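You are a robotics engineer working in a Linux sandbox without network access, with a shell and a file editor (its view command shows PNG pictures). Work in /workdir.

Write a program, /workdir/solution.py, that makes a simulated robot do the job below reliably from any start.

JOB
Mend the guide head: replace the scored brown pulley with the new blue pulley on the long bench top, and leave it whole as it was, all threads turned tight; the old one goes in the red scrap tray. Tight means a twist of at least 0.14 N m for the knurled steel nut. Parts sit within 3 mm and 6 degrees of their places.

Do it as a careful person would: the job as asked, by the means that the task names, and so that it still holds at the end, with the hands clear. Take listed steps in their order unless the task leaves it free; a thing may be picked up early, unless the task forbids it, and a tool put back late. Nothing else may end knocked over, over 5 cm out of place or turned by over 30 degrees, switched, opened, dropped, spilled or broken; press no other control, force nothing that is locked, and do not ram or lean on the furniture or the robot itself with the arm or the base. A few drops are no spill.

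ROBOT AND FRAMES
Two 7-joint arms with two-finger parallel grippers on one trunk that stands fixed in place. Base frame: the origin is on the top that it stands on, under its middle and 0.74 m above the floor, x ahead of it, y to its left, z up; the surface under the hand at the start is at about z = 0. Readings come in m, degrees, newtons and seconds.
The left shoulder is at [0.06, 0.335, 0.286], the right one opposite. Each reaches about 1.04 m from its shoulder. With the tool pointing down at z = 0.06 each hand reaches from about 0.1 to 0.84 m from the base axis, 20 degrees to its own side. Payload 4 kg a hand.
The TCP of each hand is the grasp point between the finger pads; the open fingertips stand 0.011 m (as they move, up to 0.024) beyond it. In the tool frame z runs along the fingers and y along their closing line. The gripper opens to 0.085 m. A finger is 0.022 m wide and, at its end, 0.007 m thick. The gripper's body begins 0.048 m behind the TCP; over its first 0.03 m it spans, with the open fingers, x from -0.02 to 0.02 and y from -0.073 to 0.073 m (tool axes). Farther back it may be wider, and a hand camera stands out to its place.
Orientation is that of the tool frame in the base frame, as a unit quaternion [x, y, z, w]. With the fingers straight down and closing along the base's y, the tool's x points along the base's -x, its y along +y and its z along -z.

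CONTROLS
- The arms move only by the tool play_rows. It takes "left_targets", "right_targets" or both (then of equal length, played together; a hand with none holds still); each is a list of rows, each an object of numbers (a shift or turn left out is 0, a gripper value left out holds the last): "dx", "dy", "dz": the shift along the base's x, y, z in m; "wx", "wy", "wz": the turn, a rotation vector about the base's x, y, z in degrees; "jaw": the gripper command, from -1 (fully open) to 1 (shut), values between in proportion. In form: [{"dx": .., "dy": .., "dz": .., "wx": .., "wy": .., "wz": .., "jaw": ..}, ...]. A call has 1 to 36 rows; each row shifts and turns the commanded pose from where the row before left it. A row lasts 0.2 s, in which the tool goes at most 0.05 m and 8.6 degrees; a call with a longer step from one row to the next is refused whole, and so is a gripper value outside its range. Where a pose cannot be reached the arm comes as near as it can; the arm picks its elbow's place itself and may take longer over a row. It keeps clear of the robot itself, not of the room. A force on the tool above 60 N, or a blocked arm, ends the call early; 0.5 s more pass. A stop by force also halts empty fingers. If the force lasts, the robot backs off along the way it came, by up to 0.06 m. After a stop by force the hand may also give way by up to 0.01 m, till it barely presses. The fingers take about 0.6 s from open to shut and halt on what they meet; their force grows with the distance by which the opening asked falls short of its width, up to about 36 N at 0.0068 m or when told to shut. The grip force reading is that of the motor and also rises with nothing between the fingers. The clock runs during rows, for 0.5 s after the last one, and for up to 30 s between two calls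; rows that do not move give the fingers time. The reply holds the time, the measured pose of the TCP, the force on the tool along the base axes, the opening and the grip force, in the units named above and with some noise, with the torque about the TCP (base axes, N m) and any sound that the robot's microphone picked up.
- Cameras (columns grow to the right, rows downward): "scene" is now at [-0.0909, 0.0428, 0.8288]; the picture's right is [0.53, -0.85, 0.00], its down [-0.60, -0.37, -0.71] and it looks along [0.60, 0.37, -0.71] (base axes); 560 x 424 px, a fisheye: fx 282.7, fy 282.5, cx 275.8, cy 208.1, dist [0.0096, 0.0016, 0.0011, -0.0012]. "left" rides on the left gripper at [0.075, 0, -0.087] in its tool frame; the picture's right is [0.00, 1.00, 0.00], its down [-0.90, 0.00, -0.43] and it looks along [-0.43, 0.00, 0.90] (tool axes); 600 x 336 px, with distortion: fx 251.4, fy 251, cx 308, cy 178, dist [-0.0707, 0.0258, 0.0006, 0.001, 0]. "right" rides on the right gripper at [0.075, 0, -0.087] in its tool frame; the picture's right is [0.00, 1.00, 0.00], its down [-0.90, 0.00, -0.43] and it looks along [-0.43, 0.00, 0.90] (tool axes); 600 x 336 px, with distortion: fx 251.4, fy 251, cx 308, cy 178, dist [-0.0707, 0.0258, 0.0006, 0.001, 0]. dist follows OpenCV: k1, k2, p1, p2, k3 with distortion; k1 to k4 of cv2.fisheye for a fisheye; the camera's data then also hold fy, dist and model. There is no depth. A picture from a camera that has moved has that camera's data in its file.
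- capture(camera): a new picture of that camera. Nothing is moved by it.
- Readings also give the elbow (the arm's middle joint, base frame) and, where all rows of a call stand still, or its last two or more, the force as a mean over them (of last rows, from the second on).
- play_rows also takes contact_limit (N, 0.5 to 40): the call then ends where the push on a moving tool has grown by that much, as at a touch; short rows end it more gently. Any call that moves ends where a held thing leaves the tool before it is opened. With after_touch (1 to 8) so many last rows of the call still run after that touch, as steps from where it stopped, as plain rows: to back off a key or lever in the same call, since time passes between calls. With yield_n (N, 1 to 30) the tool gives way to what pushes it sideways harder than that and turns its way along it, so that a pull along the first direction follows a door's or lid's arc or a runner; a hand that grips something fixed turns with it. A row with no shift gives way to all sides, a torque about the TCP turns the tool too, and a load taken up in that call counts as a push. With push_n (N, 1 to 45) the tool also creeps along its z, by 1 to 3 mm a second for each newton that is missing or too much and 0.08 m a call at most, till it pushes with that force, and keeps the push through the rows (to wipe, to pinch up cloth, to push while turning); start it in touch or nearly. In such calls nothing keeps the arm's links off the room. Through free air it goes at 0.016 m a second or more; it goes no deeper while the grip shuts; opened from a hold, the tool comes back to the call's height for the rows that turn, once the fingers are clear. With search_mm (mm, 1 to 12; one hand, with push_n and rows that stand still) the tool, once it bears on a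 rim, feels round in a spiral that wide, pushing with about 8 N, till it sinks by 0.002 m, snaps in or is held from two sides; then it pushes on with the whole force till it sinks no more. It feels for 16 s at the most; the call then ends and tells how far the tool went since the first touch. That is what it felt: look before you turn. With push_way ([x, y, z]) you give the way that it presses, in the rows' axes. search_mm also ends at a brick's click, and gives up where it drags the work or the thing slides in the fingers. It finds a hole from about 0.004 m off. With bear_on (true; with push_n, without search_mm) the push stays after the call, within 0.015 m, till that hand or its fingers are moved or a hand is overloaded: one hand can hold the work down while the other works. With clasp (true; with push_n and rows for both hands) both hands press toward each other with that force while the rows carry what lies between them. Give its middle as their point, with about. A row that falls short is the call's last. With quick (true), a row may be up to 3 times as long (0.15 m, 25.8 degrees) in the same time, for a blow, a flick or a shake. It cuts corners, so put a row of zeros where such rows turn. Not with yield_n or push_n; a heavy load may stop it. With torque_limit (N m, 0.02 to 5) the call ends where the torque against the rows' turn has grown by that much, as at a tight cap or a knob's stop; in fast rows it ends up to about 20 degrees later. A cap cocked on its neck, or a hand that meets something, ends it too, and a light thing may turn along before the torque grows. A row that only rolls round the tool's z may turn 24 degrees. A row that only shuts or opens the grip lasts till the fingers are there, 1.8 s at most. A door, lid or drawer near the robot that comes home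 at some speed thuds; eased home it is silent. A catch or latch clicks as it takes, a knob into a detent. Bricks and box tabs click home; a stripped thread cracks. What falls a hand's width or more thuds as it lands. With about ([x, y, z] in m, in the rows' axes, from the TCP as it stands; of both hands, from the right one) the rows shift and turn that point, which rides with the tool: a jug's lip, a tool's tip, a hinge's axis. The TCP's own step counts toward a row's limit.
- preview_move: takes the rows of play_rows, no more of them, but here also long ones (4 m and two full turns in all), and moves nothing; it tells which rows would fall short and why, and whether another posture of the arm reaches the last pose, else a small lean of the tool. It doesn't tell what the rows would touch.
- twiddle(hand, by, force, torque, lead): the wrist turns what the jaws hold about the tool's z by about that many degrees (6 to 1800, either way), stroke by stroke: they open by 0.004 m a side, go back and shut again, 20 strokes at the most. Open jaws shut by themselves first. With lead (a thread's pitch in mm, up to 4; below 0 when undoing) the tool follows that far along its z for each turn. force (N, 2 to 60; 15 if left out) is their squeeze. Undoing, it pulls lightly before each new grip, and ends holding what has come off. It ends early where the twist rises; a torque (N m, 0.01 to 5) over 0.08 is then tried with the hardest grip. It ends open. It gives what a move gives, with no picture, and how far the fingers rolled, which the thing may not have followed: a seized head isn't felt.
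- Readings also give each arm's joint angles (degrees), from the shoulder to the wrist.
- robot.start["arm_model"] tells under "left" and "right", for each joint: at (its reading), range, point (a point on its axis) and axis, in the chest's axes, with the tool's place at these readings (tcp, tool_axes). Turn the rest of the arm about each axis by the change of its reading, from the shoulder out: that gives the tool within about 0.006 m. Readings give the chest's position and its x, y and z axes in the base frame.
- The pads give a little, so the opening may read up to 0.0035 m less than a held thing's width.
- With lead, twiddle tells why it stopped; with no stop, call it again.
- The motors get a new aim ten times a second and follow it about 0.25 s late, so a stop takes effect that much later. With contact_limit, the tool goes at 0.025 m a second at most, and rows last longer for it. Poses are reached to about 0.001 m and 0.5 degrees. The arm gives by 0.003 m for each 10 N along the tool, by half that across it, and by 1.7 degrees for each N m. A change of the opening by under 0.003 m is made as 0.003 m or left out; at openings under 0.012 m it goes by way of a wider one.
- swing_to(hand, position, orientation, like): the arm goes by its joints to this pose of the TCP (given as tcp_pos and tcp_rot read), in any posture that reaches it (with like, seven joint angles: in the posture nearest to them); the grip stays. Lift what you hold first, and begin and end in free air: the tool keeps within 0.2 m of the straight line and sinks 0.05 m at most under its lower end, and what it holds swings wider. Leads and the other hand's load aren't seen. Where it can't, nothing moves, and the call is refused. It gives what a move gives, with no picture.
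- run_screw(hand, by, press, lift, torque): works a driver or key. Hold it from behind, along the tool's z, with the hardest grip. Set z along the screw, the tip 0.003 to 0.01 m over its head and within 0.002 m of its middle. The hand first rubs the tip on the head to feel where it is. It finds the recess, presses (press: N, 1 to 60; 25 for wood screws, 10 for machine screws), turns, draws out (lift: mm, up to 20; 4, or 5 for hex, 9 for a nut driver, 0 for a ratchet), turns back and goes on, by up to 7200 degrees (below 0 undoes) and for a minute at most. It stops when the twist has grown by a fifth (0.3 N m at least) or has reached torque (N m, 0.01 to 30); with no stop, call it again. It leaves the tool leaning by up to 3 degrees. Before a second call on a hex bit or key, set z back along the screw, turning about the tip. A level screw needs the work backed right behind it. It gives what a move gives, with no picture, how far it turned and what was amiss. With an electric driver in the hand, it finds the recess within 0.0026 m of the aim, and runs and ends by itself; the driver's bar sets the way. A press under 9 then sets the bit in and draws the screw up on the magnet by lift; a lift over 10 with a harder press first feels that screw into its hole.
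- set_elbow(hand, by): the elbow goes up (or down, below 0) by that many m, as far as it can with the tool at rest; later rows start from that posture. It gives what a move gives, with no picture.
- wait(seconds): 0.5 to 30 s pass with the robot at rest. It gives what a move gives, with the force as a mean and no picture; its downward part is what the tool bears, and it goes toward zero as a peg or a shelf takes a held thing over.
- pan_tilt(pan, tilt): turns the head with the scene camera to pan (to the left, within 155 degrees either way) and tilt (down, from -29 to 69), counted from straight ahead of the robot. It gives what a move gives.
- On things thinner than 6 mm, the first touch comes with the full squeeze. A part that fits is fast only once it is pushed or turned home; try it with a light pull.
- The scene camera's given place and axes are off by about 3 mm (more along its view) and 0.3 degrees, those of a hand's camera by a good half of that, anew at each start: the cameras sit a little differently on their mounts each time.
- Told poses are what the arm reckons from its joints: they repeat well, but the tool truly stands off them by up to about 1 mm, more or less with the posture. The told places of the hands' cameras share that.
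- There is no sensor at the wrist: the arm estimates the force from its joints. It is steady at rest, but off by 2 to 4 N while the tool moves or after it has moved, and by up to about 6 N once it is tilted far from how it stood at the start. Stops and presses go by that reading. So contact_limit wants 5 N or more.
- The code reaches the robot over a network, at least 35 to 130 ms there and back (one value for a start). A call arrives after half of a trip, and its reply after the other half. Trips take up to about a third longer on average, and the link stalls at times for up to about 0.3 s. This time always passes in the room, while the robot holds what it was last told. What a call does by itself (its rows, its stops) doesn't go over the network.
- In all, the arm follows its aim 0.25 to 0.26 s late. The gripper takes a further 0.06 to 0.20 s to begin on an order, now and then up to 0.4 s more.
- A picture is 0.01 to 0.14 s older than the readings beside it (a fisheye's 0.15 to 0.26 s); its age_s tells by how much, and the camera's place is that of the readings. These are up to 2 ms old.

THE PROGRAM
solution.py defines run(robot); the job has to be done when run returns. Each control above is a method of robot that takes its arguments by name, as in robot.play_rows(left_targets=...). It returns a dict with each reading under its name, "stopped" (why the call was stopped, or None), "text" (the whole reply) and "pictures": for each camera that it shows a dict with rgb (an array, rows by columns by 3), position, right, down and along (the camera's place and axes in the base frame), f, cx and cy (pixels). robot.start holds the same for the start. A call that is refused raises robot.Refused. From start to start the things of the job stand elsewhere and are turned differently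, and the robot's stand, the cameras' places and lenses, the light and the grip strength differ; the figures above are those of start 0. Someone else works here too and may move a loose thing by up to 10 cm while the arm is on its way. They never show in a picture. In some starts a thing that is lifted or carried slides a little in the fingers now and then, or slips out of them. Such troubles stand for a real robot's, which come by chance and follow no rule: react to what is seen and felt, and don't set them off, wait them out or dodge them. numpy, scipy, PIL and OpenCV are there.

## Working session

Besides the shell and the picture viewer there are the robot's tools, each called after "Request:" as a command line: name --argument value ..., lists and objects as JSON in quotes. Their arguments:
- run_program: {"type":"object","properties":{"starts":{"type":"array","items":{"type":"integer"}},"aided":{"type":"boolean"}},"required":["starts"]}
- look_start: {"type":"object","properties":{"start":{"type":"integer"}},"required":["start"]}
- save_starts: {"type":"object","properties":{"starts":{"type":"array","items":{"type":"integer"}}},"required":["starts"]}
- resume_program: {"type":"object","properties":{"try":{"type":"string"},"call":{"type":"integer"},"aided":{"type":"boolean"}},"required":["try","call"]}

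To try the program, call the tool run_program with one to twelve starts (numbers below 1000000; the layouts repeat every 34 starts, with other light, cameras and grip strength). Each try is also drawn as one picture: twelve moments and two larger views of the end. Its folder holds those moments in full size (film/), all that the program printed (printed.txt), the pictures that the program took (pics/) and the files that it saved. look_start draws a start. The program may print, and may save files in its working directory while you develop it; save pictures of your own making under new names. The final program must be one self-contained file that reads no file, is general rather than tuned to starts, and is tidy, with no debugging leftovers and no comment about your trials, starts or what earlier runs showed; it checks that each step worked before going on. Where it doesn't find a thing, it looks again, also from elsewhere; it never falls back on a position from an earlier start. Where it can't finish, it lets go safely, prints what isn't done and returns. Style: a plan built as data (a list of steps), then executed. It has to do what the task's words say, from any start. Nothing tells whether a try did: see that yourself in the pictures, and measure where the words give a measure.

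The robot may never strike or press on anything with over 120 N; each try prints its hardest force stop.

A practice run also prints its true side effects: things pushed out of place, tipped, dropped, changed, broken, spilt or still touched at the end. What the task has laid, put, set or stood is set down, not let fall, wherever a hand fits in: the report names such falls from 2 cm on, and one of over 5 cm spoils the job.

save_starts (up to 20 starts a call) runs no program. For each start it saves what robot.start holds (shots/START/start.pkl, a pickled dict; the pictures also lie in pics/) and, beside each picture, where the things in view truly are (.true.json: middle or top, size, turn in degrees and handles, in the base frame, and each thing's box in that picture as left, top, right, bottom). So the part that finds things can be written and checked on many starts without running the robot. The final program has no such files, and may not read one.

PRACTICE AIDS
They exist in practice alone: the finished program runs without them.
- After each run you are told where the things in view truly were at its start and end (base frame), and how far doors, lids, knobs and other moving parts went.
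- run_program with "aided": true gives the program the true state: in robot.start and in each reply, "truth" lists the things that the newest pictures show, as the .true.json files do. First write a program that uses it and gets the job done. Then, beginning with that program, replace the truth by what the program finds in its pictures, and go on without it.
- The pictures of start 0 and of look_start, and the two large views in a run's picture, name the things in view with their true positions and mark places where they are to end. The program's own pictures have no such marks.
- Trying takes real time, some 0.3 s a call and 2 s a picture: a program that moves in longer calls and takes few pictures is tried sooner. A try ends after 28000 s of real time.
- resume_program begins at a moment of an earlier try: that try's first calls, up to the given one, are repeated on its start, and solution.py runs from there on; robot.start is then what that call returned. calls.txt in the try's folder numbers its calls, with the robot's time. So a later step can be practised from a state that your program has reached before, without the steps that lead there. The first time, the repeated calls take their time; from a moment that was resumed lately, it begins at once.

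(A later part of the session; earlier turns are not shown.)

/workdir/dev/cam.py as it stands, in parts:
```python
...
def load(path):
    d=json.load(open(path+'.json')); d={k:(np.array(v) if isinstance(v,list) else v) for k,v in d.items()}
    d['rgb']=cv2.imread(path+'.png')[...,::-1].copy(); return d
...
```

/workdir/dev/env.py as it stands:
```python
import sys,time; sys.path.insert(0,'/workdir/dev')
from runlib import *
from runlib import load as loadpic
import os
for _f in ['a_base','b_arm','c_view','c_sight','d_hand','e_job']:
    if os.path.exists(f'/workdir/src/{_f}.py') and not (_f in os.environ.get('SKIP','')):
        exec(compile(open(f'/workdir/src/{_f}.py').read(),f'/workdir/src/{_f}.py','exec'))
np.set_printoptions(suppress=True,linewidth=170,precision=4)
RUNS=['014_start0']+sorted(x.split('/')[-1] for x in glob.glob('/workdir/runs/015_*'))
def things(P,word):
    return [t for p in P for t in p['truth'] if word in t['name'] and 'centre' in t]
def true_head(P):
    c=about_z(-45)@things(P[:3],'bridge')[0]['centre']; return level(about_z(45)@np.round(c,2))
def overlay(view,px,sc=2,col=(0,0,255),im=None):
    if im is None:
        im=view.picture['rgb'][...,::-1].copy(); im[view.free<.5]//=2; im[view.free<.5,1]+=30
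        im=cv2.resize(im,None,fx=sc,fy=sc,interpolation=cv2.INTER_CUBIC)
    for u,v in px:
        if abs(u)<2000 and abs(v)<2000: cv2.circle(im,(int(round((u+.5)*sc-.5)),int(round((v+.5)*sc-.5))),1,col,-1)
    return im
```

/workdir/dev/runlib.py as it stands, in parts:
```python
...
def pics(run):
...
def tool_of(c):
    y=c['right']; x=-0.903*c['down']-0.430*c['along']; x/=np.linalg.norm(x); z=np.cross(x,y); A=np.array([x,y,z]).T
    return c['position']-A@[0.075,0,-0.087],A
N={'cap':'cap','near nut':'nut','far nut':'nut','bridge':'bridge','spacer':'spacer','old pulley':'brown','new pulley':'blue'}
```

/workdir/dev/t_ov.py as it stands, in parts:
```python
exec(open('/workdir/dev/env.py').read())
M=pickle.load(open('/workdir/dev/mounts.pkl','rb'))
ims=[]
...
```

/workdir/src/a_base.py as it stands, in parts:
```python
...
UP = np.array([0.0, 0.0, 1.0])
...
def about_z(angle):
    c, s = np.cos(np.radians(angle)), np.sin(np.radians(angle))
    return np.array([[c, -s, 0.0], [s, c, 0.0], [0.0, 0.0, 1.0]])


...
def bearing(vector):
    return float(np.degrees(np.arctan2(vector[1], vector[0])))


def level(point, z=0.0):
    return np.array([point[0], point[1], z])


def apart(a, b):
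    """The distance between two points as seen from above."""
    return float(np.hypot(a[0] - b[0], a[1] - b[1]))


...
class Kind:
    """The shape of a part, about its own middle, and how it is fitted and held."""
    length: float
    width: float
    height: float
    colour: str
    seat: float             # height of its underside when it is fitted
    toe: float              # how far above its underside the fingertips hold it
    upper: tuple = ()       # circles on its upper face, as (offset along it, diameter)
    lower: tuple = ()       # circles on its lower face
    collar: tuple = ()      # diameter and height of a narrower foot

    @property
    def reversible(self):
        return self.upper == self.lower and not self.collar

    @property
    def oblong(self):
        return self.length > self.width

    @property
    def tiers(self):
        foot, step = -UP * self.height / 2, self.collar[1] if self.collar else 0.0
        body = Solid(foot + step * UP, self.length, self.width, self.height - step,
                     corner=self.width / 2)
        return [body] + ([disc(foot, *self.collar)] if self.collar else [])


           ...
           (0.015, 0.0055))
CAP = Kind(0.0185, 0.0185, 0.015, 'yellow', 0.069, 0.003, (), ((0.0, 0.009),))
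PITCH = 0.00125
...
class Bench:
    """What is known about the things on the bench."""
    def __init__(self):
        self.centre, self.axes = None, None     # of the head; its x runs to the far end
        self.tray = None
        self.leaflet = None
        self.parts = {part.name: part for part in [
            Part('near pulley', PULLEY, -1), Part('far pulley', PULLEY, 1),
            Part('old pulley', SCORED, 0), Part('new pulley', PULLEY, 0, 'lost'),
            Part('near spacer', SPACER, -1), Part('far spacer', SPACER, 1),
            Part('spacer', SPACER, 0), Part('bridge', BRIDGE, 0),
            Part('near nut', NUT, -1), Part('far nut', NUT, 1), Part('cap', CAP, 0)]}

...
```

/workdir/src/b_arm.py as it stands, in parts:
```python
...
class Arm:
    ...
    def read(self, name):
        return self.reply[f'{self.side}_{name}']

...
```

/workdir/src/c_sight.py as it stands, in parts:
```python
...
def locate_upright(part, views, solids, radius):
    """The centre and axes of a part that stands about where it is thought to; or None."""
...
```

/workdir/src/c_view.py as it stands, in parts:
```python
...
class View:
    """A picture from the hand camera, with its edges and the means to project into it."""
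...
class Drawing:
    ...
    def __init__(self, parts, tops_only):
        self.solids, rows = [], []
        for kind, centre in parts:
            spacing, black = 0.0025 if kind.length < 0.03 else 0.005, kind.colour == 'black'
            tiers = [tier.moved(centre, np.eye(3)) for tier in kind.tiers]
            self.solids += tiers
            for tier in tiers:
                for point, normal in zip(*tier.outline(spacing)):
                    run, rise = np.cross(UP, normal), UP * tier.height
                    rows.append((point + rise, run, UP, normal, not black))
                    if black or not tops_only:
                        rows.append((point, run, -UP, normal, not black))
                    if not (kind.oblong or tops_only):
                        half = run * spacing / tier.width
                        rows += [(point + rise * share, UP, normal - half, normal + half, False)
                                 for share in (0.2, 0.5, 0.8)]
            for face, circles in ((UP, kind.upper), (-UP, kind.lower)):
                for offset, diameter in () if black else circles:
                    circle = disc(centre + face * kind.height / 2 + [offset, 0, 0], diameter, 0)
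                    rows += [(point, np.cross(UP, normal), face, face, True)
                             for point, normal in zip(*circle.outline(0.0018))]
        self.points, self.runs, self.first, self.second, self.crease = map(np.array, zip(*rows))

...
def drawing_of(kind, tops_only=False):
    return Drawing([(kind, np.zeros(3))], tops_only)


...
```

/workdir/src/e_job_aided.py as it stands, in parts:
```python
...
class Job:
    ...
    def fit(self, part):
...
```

View /workdir/dev/g.png

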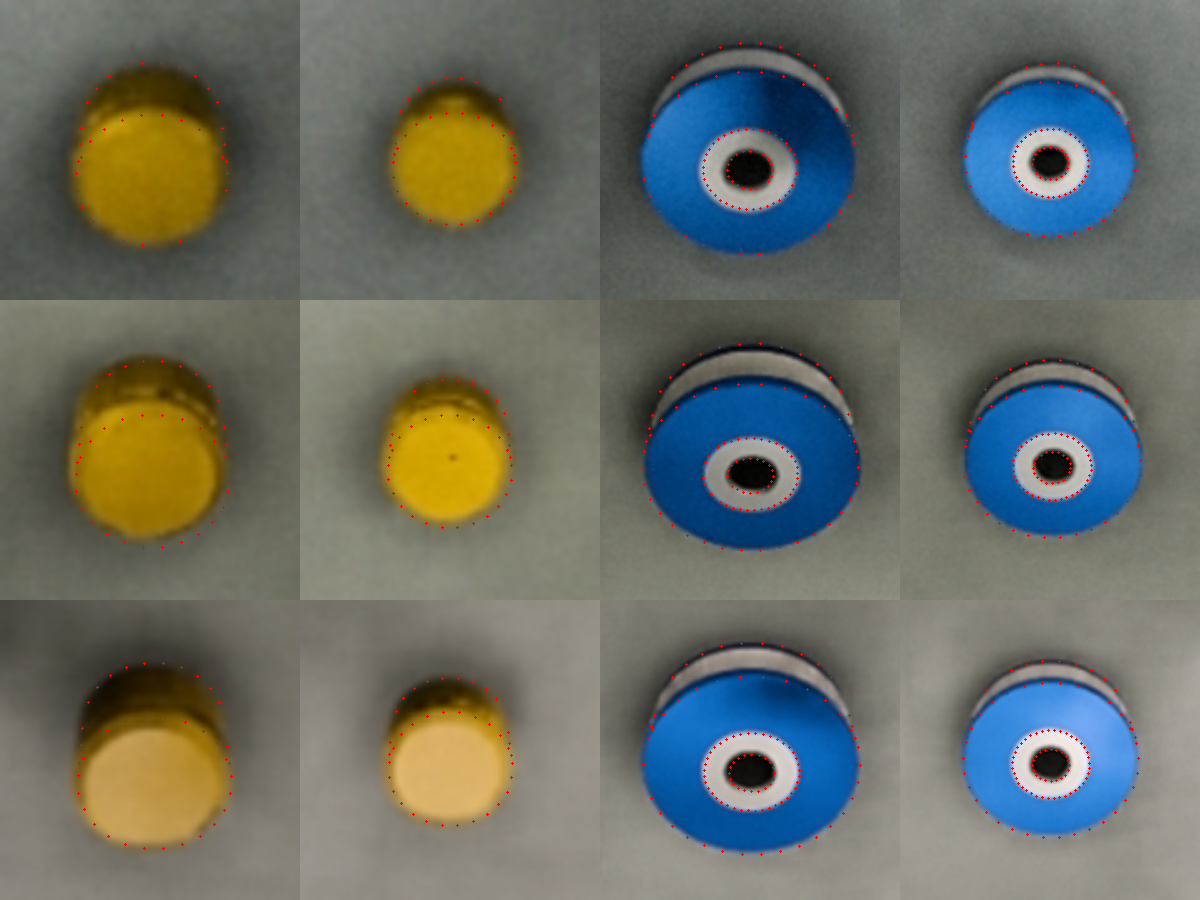

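```bash
cd /workdir; python3 - <<'EOF'
s=open('src/a_base.py').read()
s=s.replace("""    collar: tuple = ()      # diameter and height of a narrower foot
""","""    collar: tuple = ()      # diameter and height of a narrower foot
    bevel: float = 0.0      # how far its rim shows below its upper face
""")
open('src/a_base.py','w').write(s)
s=open('src/c_view.py').read()
s=s.replace("run, rise = np.cross(UP, normal), UP * tier.height","run, rise = np.cross(UP, normal), UP * (tier.height - kind.bevel)")
open('src/c_view.py','w').write(s)
EOF
cat > dev/t_up2.py <<'EOF'
exec(open('/workdir/dev/env.py').read())
M=pickle.load(open('/workdir/dev/mounts.pkl','rb'))
from collections import defaultdict
D=defaultdict(list)
for run in RUNS:
    P=pics(run); x=M[run]; mount=x[3:]; c0=true_head(P); off=level(x)-c0
    for p in P:
        if ':' not in p['tag']: continue
        t,n=p['tag'].split(':')
        if t not in('hover','parked','low') or p['state'][n][0]!='loose' or n not in('cap','new pulley'): continue
        kind=Bench().parts[n].kind
        T=min([q for q in p['truth'] if N[n] in q['name'] and 'centre' in q],key=lambda q:apart(q['centre'],p['state'][n][1]))
        D[n].append((View(loadpic(p['file']),round(kind.width+(0.012 if t=='parked' else .016),3),mount),level(T['centre'],kind.height/2)+off,t))
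for n,opts in (('cap',product((0.001,0.0015,0.002,0.0025),(0.017,0.0178,0.0185))),('new pulley',product((0,0.0005,0.001,0.0015),(0.049,0.050)))):
  for bevel,w in opts:
    part=Bench().parts[n]; part.kind=replace(part.kind,bevel=bevel,length=w,width=w); R=[]
    for v,c0,t in D[n]:
        part.centre=c0+[.002,-.001,0]; c,a,share=locate_upright(part,[v],[],0.004)
        ax=tool_of(v.picture)[1]; R.append([*(about_z(-bearing(ax[:,1])+90)@level(c-c0)*1e3)[:2],share])
    R=np.array(R); print(n,bevel,w,len(R),R.mean(0).round(2),R.std(0).round(2),np.abs(R[:,:2]).max(0).round(1))
EOF
SKIP=d_hand python3 dev/t_up2.py
```

```text
cap 0.001 0.017 21 [-0.15 -0.03  0.67] [0.74 0.59 0.12] [1.7 1.3]
cap 0.001 0.0178 21 [-0.32  0.02  0.88] [0.57 0.49 0.09] [1.3 1.1]
cap 0.001 0.0185 21 [-0.45  0.    0.91] [0.43 0.5  0.08] [1.3 1.1]
cap 0.0015 0.017 21 [0.13 0.01 0.67] [0.77 0.61 0.12] [1.5 1.3]
cap 0.0015 0.0178 21 [-0.07  0.03  0.87] [0.59 0.5  0.09] [1.3 1.1]
cap 0.0015 0.0185 21 [-0.22  0.01  0.92] [0.44 0.51 0.07] [1.  1.1]
cap 0.002 0.017 21 [ 0.36 -0.02  0.65] [0.79 0.59 0.14] [1.6 1.3]
cap 0.002 0.0178 21 [0.16 0.03 0.84] [0.61 0.5  0.1 ] [1.6 1.1]
cap 0.002 0.0185 21 [0.02 0.01 0.91] [0.44 0.51 0.08] [1.1 1.2]
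cap 0.0025 0.017 21 [0.51 0.03 0.62] [0.86 0.62 0.15] [2.  1.3]
cap 0.0025 0.0178 21 [0.4  0.03 0.83] [0.6  0.51 0.11] [1.9 1.1]
cap 0.0025 0.0185 21 [0.33 0.06 0.9 ] [0.63 0.5  0.11] [2.4 1.1]
new pulley 0 0.049 95 [-0.79 -0.02  0.93] [0.6  0.51 0.07] [2.8 1.8]
new pulley 0 0.05 95 [-0.75  0.01  0.92] [0.58 0.5  0.05] [2.9 1.5]
new pulley 0.0005 0.049 95 [-0.63 -0.01  0.93] [0.55 0.5  0.05] [2.4 1.8]
new pulley 0.0005 0.05 95 [-0.65  0.01  0.91] [0.55 0.5  0.04] [2.4 1.5]
new pulley 0.001 0.049 95 [-0.51 -0.01  0.91] [0.52 0.5  0.07] [2.1 1.7]
new pulley 0.001 0.05 95 [-0.52  0.01  0.88] [0.53 0.5  0.05] [2.1 1.6]
new pulley 0.0015 0.049 95 [-0.42  0.    0.81] [0.52 0.5  0.1 ] [2.  1.7]
new pulley 0.0015 0.05 95 [-0.48  0.01  0.84] [0.58 0.5  0.08] [2.  1.7]
```

```bash
cd /workdir; sed -i "s/CAP = Kind(0.0185, 0.0185, 0.015, 'yellow', 0.069, 0.003, (), ((0.0, 0.009),))/CAP = Kind(0.0185, 0.0185, 0.015, 'yellow', 0.069, 0.003, (), ((0.0, 0.009),), bevel=0.002)/" src/a_base.py
cat > dev/t_up3.py <<'EOF'
exec(open('/workdir/dev/env.py').read())
M=pickle.load(open('/workdir/dev/mounts.pkl','rb'))
for run in RUNS:
    P=pics(run); x=M[run]; mount=x[3:]; c0=true_head(P); off=level(x)-c0; k=0
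    for p in P:
        if ':' not in p['tag']: continue
        t,n=p['tag'].split(':')
        if t not in('hover','low') or p['state'][n][0]!='loose' or n!='new pulley': continue
        k+=1
        if k>3: break
        part=Bench().parts[n]; kind=part.kind
        T=min([q for q in p['truth'] if N[n] in q['name'] and 'centre' in q],key=lambda q:apart(q['centre'],p['state'][n][1]))
        v=View(loadpic(p['file']),round(kind.width+.016,3),mount); c0=level(T['centre'],kind.height/2)+off
        part.centre=c0+[.002,-.001,0]; c,a,share=locate_upright(part,[v],[],0.004)
        ax=tool_of(v.picture)[1]; R=about_z(-bearing(ax[:,1])+90)
        num,sh=fit(drawing_of(kind,True),[v],lambda n:(n,np.eye(3)),c,np.array([.005,.005,.005]))
        print(run,t,T['centre'],'yaw %4.0f lean %3.0f'%(bearing(ax[:,1])-90,np.degrees(np.arcsin(ax[2,0]))),(R@(c-c0)*1e3).round(1),(R@(num-c0)*1e3).round(1),'off',(R@off*1e3).round(1))
EOF
SKIP=d_hand python3 dev/t_up3.py
```

```text
014_start0 hover [0.369, 0.272, 0.009] yaw -210 lean  -0 [-0.2  0.3  0. ] [-0.4  0.3  0.3] off [ 0.3 -0.   0. ]
014_start0 low [0.369, 0.272, 0.009] yaw -210 lean  -0 [-0.3  0.3  0. ] [-0.8  0.3  0.9] off [ 0.3 -0.   0. ]
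015_start1 hover [0.178, 0.313, 0.009] yaw -225 lean -30 [-1.   0.3  0. ] [-0.1  0.2 -1. ] off [0.3 0.3 0. ]
015_start1 low [0.178, 0.313, 0.009] yaw -225 lean -30 [-0.9  0.5  0. ] [-0.5  0.5 -0.4] off [0.3 0.3 0. ]
015_start1 hover [0.22, 0.374, 0.009] yaw -120 lean -20 [-0.4 -0.3  0. ] [ 0.7 -0.3 -1.6] off [ 0.2 -0.4  0. ]
015_start10 hover [0.376, 0.354, 0.009] yaw -210 lean  -0 [0.  0.4 0. ] [-0.2  0.4  0.6] off [0.3 0.2 0. ]
015_start10 low [0.376, 0.354, 0.009] yaw -210 lean  -0 [0.1 0.5 0. ] [-0.3  0.5  0.8] off [0.3 0.2 0. ]
015_start12 hover [0.261, 0.085, 0.009] yaw -135 lean  -0 [-0.3 -0.3  0. ] [-0.8 -0.3  1. ] off [ 0.6 -0.5  0. ]
015_start12 low [0.261, 0.085, 0.009] yaw -135 lean  -0 [ 0.1 -0.5  0. ] [ 0.1 -0.5  0. ] off [ 0.6 -0.5  0. ]
015_start15 hover [0.152, 0.283, 0.009] yaw -180 lean -30 [-0.4  0.   0. ] [-0.1  0.  -0.3] off [0.9 0.5 0. ]
015_start15 low [0.152, 0.283, 0.009] yaw -180 lean -30 [-0.7  0.   0. ] [-0.2  0.  -0.4] off [0.9 0.5 0. ]
015_start15 hover [0.205, 0.431, 0.009] yaw -105 lean -20 [-0.1  0.8  0. ] [ 1.1  0.8 -1.7] off [ 0.7 -0.8  0. ]
015_start18 hover [0.184, 0.243, 0.009] yaw -105 lean  30 [0.1 0.  0. ] [ 0.3  0.  -1.4] off [0.2 0.2 0. ]
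015_start18 low [0.184, 0.243, 0.009] yaw -105 lean  30 [0.4 0.2 0. ] [ 0.6  0.2 -1.2] off [0.2 0.2 0. ]
015_start18 hover [0.269, 0.212, 0.009] yaw -135 lean  -5 [-0.4 -0.3  0. ] [ 0.4 -0.3 -1.7] off [0.1 0.3 0. ]
015_start2 hover [0.058, 0.207, 0.009] yaw -225 lean -30 [-1.2  1.   0. ] [ 0.4  1.  -1.8] off [-0.8 -0.5  0. ]
015_start2 low [0.058, 0.207, 0.009] yaw -225 lean -30 [-1.4  0.9  0. ] [ 0.3  0.9 -1.3] off [-0.8 -0.5  0. ]
015_start2 hover [0.219, 0.375, 0.009] yaw -120 lean -20 [-1.3 -0.3  0. ] [-0.1 -0.3 -1.7] off [-0.3  0.9  0. ]
015_start21 hover [0.032, 0.238, 0.009] yaw -240 lean -40 [-1.6 -0.7  0. ] [-0.4 -0.7 -0.9] off [-0.3  0.1  0. ]
015_start21 low [0.032, 0.238, 0.009] yaw -240 lean -40 [-2.2 -0.5  0. ] [-0.5 -0.6 -0.9] off [-0.3  0.1  0. ]
015_start21 hover [0.22, 0.375, 0.009] yaw -120 lean -20 [-0.7 -0.2  0. ] [ 0.3 -0.2 -1.4] off [0.2 0.3 0. ]
015_start24 hover [0.477, 0.346, 0.009] yaw -135 lean  -0 [-0.6  0.4  0. ] [-0.2  0.4 -0.8] off [ 0.2 -0.3  0. ]
015_start24 low [0.477, 0.346, 0.009] yaw -135 lean  -0 [-0.7  0.7  0. ] [-0.6  0.7 -0.3] off [ 0.2 -0.3  0. ]
015_start27 hover [0.15, 0.444, 0.009] yaw -135 lean -30 [-1.3 -0.2  0. ] [-0.5 -0.2 -0.9] off [-0.2  0.2  0. ]
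015_start27 low [0.146, 0.384, 0.009] yaw -135 lean -30 [-2.9 -1.5  0. ] [-1.4 -1.4 -0.7] off [-0.2  0.2  0. ]
015_start27 hover [0.144, 0.361, 0.009] yaw -135 lean -30 [-1.5 -1.   0. ] [-0.1 -0.5 -1. ] off [-0.2  0.2  0. ]
015_start33 hover [0.196, 0.418, 0.009] yaw -135 lean -20 [-1.4 -0.3  0. ] [-0.4 -0.2 -1.5] off [-0.1  0.5  0. ]
015_start33 low [0.196, 0.418, 0.009] yaw -135 lean -20 [-1.5  0.   0. ] [-0.2  0.  -1.3] off [-0.1  0.5  0. ]
015_start33 hover [0.241, 0.426, 0.009] yaw -135 lean -10 [-0.1 -0.3  0. ] [ 0.9 -0.2 -1.7] off [-0.1  0.5  0. ]
015_start5 hover [0.187, 0.337, 0.009] yaw -180 lean -30 [-0.6  0.2  0. ] [ 0.3  0.2 -1. ] off [-0.3  0.4  0. ]
015_start5 low [0.187, 0.337, 0.009] yaw -180 lean -30 [-0.7  0.4  0. ] [ 0.3  0.4 -0.7] off [-0.3  0.4  0. ]
015_start5 hover [0.187, 0.337, 0.009] yaw -180 lean -30 [-0.6 -0.   0. ] [ 0.4 -0.  -1.1] off [-0.3  0.4  0. ]
015_start9 hover [0.12, 0.252, 0.009] yaw -210 lean -30 [-1.   0.5  0. ] [-0.1  0.5 -1. ] off [-0.6  0.2  0. ]
015_start9 low [0.12, 0.252, 0.009] yaw -210 lean -30 [-1.   0.4  0. ] [-0.7  0.4 -0.2] off [-0.6  0.2  0. ]
015_start9 hover [0.24, 0.397, 0.009] yaw  -30 lean  15 [0.4 0.2 0. ] [ 0.8  0.2 -1.4] off [ 0.6 -0.2  0. ]
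```

```bash
cd /workdir; ls shots | head -50 | tr '\n' ' '; ls shots/0 shots/0/pics; grep -n "cap\b\|push_n\|snap" runs/015_start9/log.txt | tail -22 | cut -c1-230; grep -n "STEP press_on" -A32 runs/015_start12/log.txt | cut -c1-210
```

```text
0 1 10 11 12 13 14 15 16 17 18 19 2 20 21 22 23 24 25 26 27 28 29 3 30 31 32 33 4 5 6 7 8 9 shots/0:
pics
start.pkl

shots/0/pics:
000_left.json
000_left.png
000_left.true.json
000_right.json
000_right.png
000_right.true.json
000_scene.json
000_scene.png
000_scene.true.json
20:   PIC 23 hover:cap
23:   PIC 26 gripped:cap
25:   PIC 28 lifted:cap
27:   PIC 31 carried:cap
30:  parked cap above -0.0027
32:   PIC 35 parked:cap
33:  found cap [0.31, 0.439, 0.0005] -46.0 tilt 0 moved [-0.0009, 0.0003, 0.0005]
425:STEP press_on cap
427:   PIC 399 hover:cap
428:  found cap [0.31, 0.439, 0.0005] -46.0 tilt 0 moved [0.0, 0.0, 0.0]
430:   PIC 401 low:cap
433:   PIC 404 gripped:cap
436:   PIC 408 over:cap
438:  seat cap above None
439:   PIC 410 seated:cap
440:   411 t754.0 n10 [0.3679, 0.3813, 0.0965] y-135.0 l0.3 F [-3.9, -1.0, 24.5] Tz 0.01 w 0.0189 32.3 j7 -83.3 el 0.6359 {'push_n': 25} ['heard: snap']
441:   PIC 412 pressed:cap
443:   PIC 414 fitted:cap
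444:  found cap [0.368, 0.382, 0.0695] 0.0 tilt 0 moved [0.0001, 0.0007, 0.0005]
448:   418 t762.8 n10 [0.3674, 0.3826, 0.1079] y-135.0 l0.0 F [-6.5, 0.4, 44.9] Tz 0.07 w 0.0 22.8 j7 -81.1 el 0.64 {'push_n': 45} 
453:   PIC 423 final:cap
454:  found cap [0.368, 0.382, 0.0695] 0.0 tilt 0 moved [0.0, 0.0, 0.0]
376:STEP press_on cap
377-   355 t678.2 n18 [0.3063, 0.4316, 0.0972] y-194.8 l0.0 F [1.2, 1.4, -0.4] Tz 0.18 w 0.0352 0.0 j7 38.1 el 0.6872  
378-   PIC 356 hover:cap
379-  found cap [0.306, 0.431, 0.0005] -45.0 tilt 0 moved [0.0, 0.0, 0.0]
380-   357 t679.2 n2 [0.3054, 0.4307, 0.0575] y-195.1 l0.0 F [0.1, 0.9, 0.7] Tz 0.21 w 0.0352 0.0 j7 38.1 el 0.6679  
381-   PIC 358 low:cap
382-   359 t681.0 n6 [0.3056, 0.4309, 0.0274] y-195.2 l0.1 F [0.9, 0.7, 1.5] Tz 0.22 w 0.0352 0.2 j7 37.9 el 0.6471 {'contact_limit': 8} 
383-   360 t682.2 n1 [0.3056, 0.4309, 0.0276] y-195.2 l0.1 F [1.3, 2.0, 1.4] Tz 0.2 w 0.0185 33.7 j7 37.9 el 0.6471  
384-   PIC 361 gripped:cap
385-   362 t683.8 n5 [0.3056, 0.4311, 0.0675] y-195.2 l0.1 F [1.3, 0.6, -0.2] Tz 0.0 w 0.0185 34.1 j7 37.8 el 0.674  
386-   364 t686.6 n11 [0.3321, 0.3464, 0.1232] y-135.1 l0.2 F [1.4, 1.2, -0.1] Tz 0.03 w 0.0185 33.1 j7 -37.2 el 0.6951  
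387-   PIC 365 over:cap
388-   366 t689.0 n9 [0.3323, 0.3465, 0.0978] y-135.1 l0.2 F [0.9, 0.7, 1.7] Tz 0.14 w 0.0185 33.7 j7 -35.5 el 0.686 {'contact_limit': 8} 
389-  seat cap above None
390-   PIC 367 seated:cap
391-   368 t691.6 n10 [0.3326, 0.3467, 0.0964] y-135.2 l0.1 F [-3.4, 0.2, 23.5] Tz 0.14 w 0.0185 33.7 j7 -35.1 el 0.6861 {'push_n': 25} ['heard: snap']
392-   PIC 369 pressed:cap
393-   370 t693.6 n6 [0.3318, 0.3464, 0.1583] y-134.7 l-0.1 F [0.4, 1.3, 0.4] Tz 0.13 w 0.0312 0.0 j7 -38.6 el 0.7019  
394-   PIC 371 fitted:cap
395-  found cap [0.332, 0.346, 0.0695] 17.0 tilt 0 moved [-0.0006, -0.0007, 0.0005]
396-   372 t694.8 n1 [0.3321, 0.3467, 0.1584] y-134.8 l0.0 F [0.5, 2.1, 0.1] Tz 0.13 w 0.0 24.5 j7 -38.7 el 0.7019  
397-   373 t695.8 n2 [0.3315, 0.3463, 0.1151] y-134.7 l-0.1 F [0.9, 2.2, 1.4] Tz 0.09 w 0.0 24.8 j7 -36.1 el 0.6919  
398-   374 t697.6 n10 [0.3319, 0.3462, 0.1082] y-134.8 l0.0 F [0.1, 1.1, 1.4] Tz 0.17 w 0.0 24.0 j7 -35.7 el 0.69 {'contact_limit': 6} ["stopped in row 6 (left hand): the force on the tool changed by as much as
399-   375 t700.1 n10 [0.3319, 0.3462, 0.1077] y-134.8 l-0.0 F [-8.0, 0.7, 44.9] Tz 0.17 w 0.0 23.4 j7 -35.3 el 0.69 {'push_n': 45} 
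400-   376 t700.9 n1 [0.3328, 0.3462, 0.108] y-135.2 l-0.1 F [-2.4, 1.6, 19.1] Tz 0.15 w 0.0 23.8 j7 -35.0 el 0.6901  
401-   377 t702.0 n7 [0.3333, 0.3462, 0.1082] y-135.3 l-0.2 F [1.0, 1.4, 5.2] Tz 0.05 w 0.0 23.6 j7 -35.1 el 0.69 {'contact_limit': 6} ["stopped in row 3 (left hand): the force on the tool changed by as much as
402-   378 t703.0 n2 [0.3311, 0.3465, 0.1671] y-135.2 l0.2 F [0.4, 0.9, 0.3] Tz -0.02 w 0.0 24.8 j7 -38.6 el 0.7031  
403-   379 t704.3 n1 [0.3312, 0.3467, 0.1671] y-135.2 l0.2 F [0.5, 1.4, 0.0] Tz -0.02 w 0.0851 0.0 j7 -38.5 el 0.7031  
404-   PIC 380 final:cap
405-  found cap [0.332, 0.346, 0.0695] 16.0 tilt 0 moved [0.0, 0.0, 0.0]
```

```bash
cd /workdir; grep -n "STEP screw_on far" -A75 runs/015_start12/log.txt | cut -c1-230 | sed -n '8,22p;62,76p'; python3 - <<'EOF'
import pickle
L=pickle.load(open('/workdir/runs/014_start0/pics.pkl','rb'))
for n,tag,rep,st in L:
    if n==251: print(tag,rep.keys()); T=rep['truth']; T=T['things'] if isinstance(T,dict) else T; [print(t) for t in T if 'nut' in t['name']]
EOF
```

```text
314-   294 t556.5 n6 [0.347, 0.5031, 0.0288] y-134.8 l0.0 F [0.3, -0.6, 1.3] Tz 0.07 w 0.0411 0.1 j7 -13.8 el 0.636 {'contact_limit': 8} 
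315-   295 t557.7 n1 [0.3469, 0.503, 0.0288] y-134.8 l0.0 F [0.1, -0.5, 1.3] Tz 0.07 w 0.0244 33.3 j7 -13.8 el 0.636  
316-   PIC 296 gripped:far nut
317-   297 t559.5 n6 [0.3473, 0.5033, 0.069] y-134.8 l0.0 F [0.9, 0.3, -0.1] Tz 0.04 w 0.0244 33.8 j7 -13.7 el 0.6591  
318-   299 t562.6 n12 [0.3794, 0.3932, 0.1248] y-69.8 l-0.2 F [1.8, 1.4, 0.7] Tz 0.03 w 0.0244 33.9 j7 -90.8 el 0.6839  
319-   PIC 300 over:far nut
320-   301 t564.8 n8 [0.3782, 0.3932, 0.1078] y-69.8 l-0.1 F [-0.1, 1.5, 0.3] Tz 0.01 w 0.0244 33.7 j7 -89.7 el 0.6779 {'contact_limit': 8} ["stopped in row 8 (left hand): the force on the tool changed by as much as was asked; the
321-  seat far nut above 0.0023
322-   PIC 302 seated:far nut
323-   303 t567.3 n8 [0.3788, 0.3928, 0.1053] y-210.1 l0.1 F [-2.9, -1.1, 5.4] Tz 0.04 w 0.0244 33.1 j7 -23.3 el 0.5459 {'torque_limit': 0.3} 
324-   304 t570.4 n9 [0.3798, 0.3933, 0.105] y-70.0 l0.1 F [0.7, 0.3, 0.9] Tz 0.05 w 0.0363 0.2 j7 -89.5 el 0.677  
325-   305 t571.5 n1 [0.3786, 0.3926, 0.1049] y-70.2 l0.1 F [-2.4, -0.2, 0.7] Tz 0.07 w 0.0249 34.0 j7 -89.6 el 0.677  
326-   306 t573.8 n8 [0.3782, 0.3931, 0.1045] y-209.9 l-0.1 F [-3.7, 1.3, 4.5] Tz -0.01 w 0.0249 33.4 j7 -23.9 el 0.546 {'torque_limit': 0.3} 
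327-   307 t576.9 n9 [0.3798, 0.3926, 0.1043] y-70.0 l0.1 F [1.5, 1.3, 0.2] Tz 0.02 w 0.0361 0.1 j7 -89.9 el 0.6762  
328-   308 t578.1 n1 [0.3785, 0.3928, 0.1043] y-70.0 l-0.0 F [-0.6, -0.6, 1.1] Tz 0.01 w 0.0249 34.1 j7 -89.8 el 0.6759  
368-   348 t667.1 n8 [0.3785, 0.3929, 0.0977] y-152.0 l-0.0 F [1.3, 3.0, 0.3] Tz -0.14 w 0.0249 34.2 j7 -52.8 el 0.6531 {'torque_limit': 0.3} ['stopped in row 7 (left hand): the torque grew by the amount asked; the commanded pose 
369-   349 t669.5 n6 [0.3789, 0.3924, 0.0983] y-69.6 l-0.2 F [2.2, 1.9, 0.1] Tz 0.08 w 0.0361 0.0 j7 -83.9 el 0.673  
370-   350 t670.4 n1 [0.3783, 0.393, 0.0984] y-69.6 l0.3 F [1.1, 1.2, -0.1] Tz 0.08 w 0.0244 33.5 j7 -84.7 el 0.6731  
371-   351 t671.8 n4 [0.3783, 0.393, 0.0981] y-86.0 l0.2 F [0.1, 1.9, 0.2] Tz -0.03 w 0.0244 33.6 j7 -71.5 el 0.6739 {'torque_limit': 0.3} ['stopped in row 3 (left hand): the torque grew by the amount asked; the commanded pose is 
372-  on after turns 6.1056 stops 2
373-   352 t673.7 n5 [0.3782, 0.3937, 0.1484] y-86.0 l0.3 F [2.1, 1.9, -0.2] Tz 0.04 w 0.0411 0.0 j7 -75.0 el 0.69  
374-   PIC 353 tight:far nut
375-  found far nut [0.379, 0.393, 0.069] -69.0 tilt 0 moved [-0.0, -0.0002, 0.0]
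376-STEP press_on cap
377-   355 t678.2 n18 [0.3063, 0.4316, 0.0972] y-194.8 l0.0 F [1.2, 1.4, -0.4] Tz 0.18 w 0.0352 0.0 j7 38.1 el 0.6872  
378-   PIC 356 hover:cap
379-  found cap [0.306, 0.431, 0.0005] -45.0 tilt 0 moved [0.0, 0.0, 0.0]
380-   357 t679.2 n2 [0.3054, 0.4307, 0.0575] y-195.1 l0.0 F [0.1, 0.9, 0.7] Tz 0.21 w 0.0352 0.0 j7 38.1 el 0.6679  
381-   PIC 358 low:cap
382-   359 t681.0 n6 [0.3056, 0.4309, 0.0274] y-195.2 l0.1 F [0.9, 0.7, 1.5] Tz 0.22 w 0.0352 0.2 j7 37.9 el 0.6471 {'contact_limit': 8} 
lost2:near nut dict_keys(['stopped', 'taken', 'truth'])
{'name': 'knurled steel nut', 'centre': [0.446, 0.318, 0.009], 'size': [0.025, 0.025, 0.018], 'yaw': -107.0, 'tilt': 0, 'foot_top_z': [0.0, 0.018]}
{'name': 'knurled steel nut', 'centre': [0.327, 0.189, 0.012], 'size': [0.025, 0.025, 0.018], 'yaw': -113.0, 'tilt': 49, 'foot_top_z': [-0.007, 0.03]}
```

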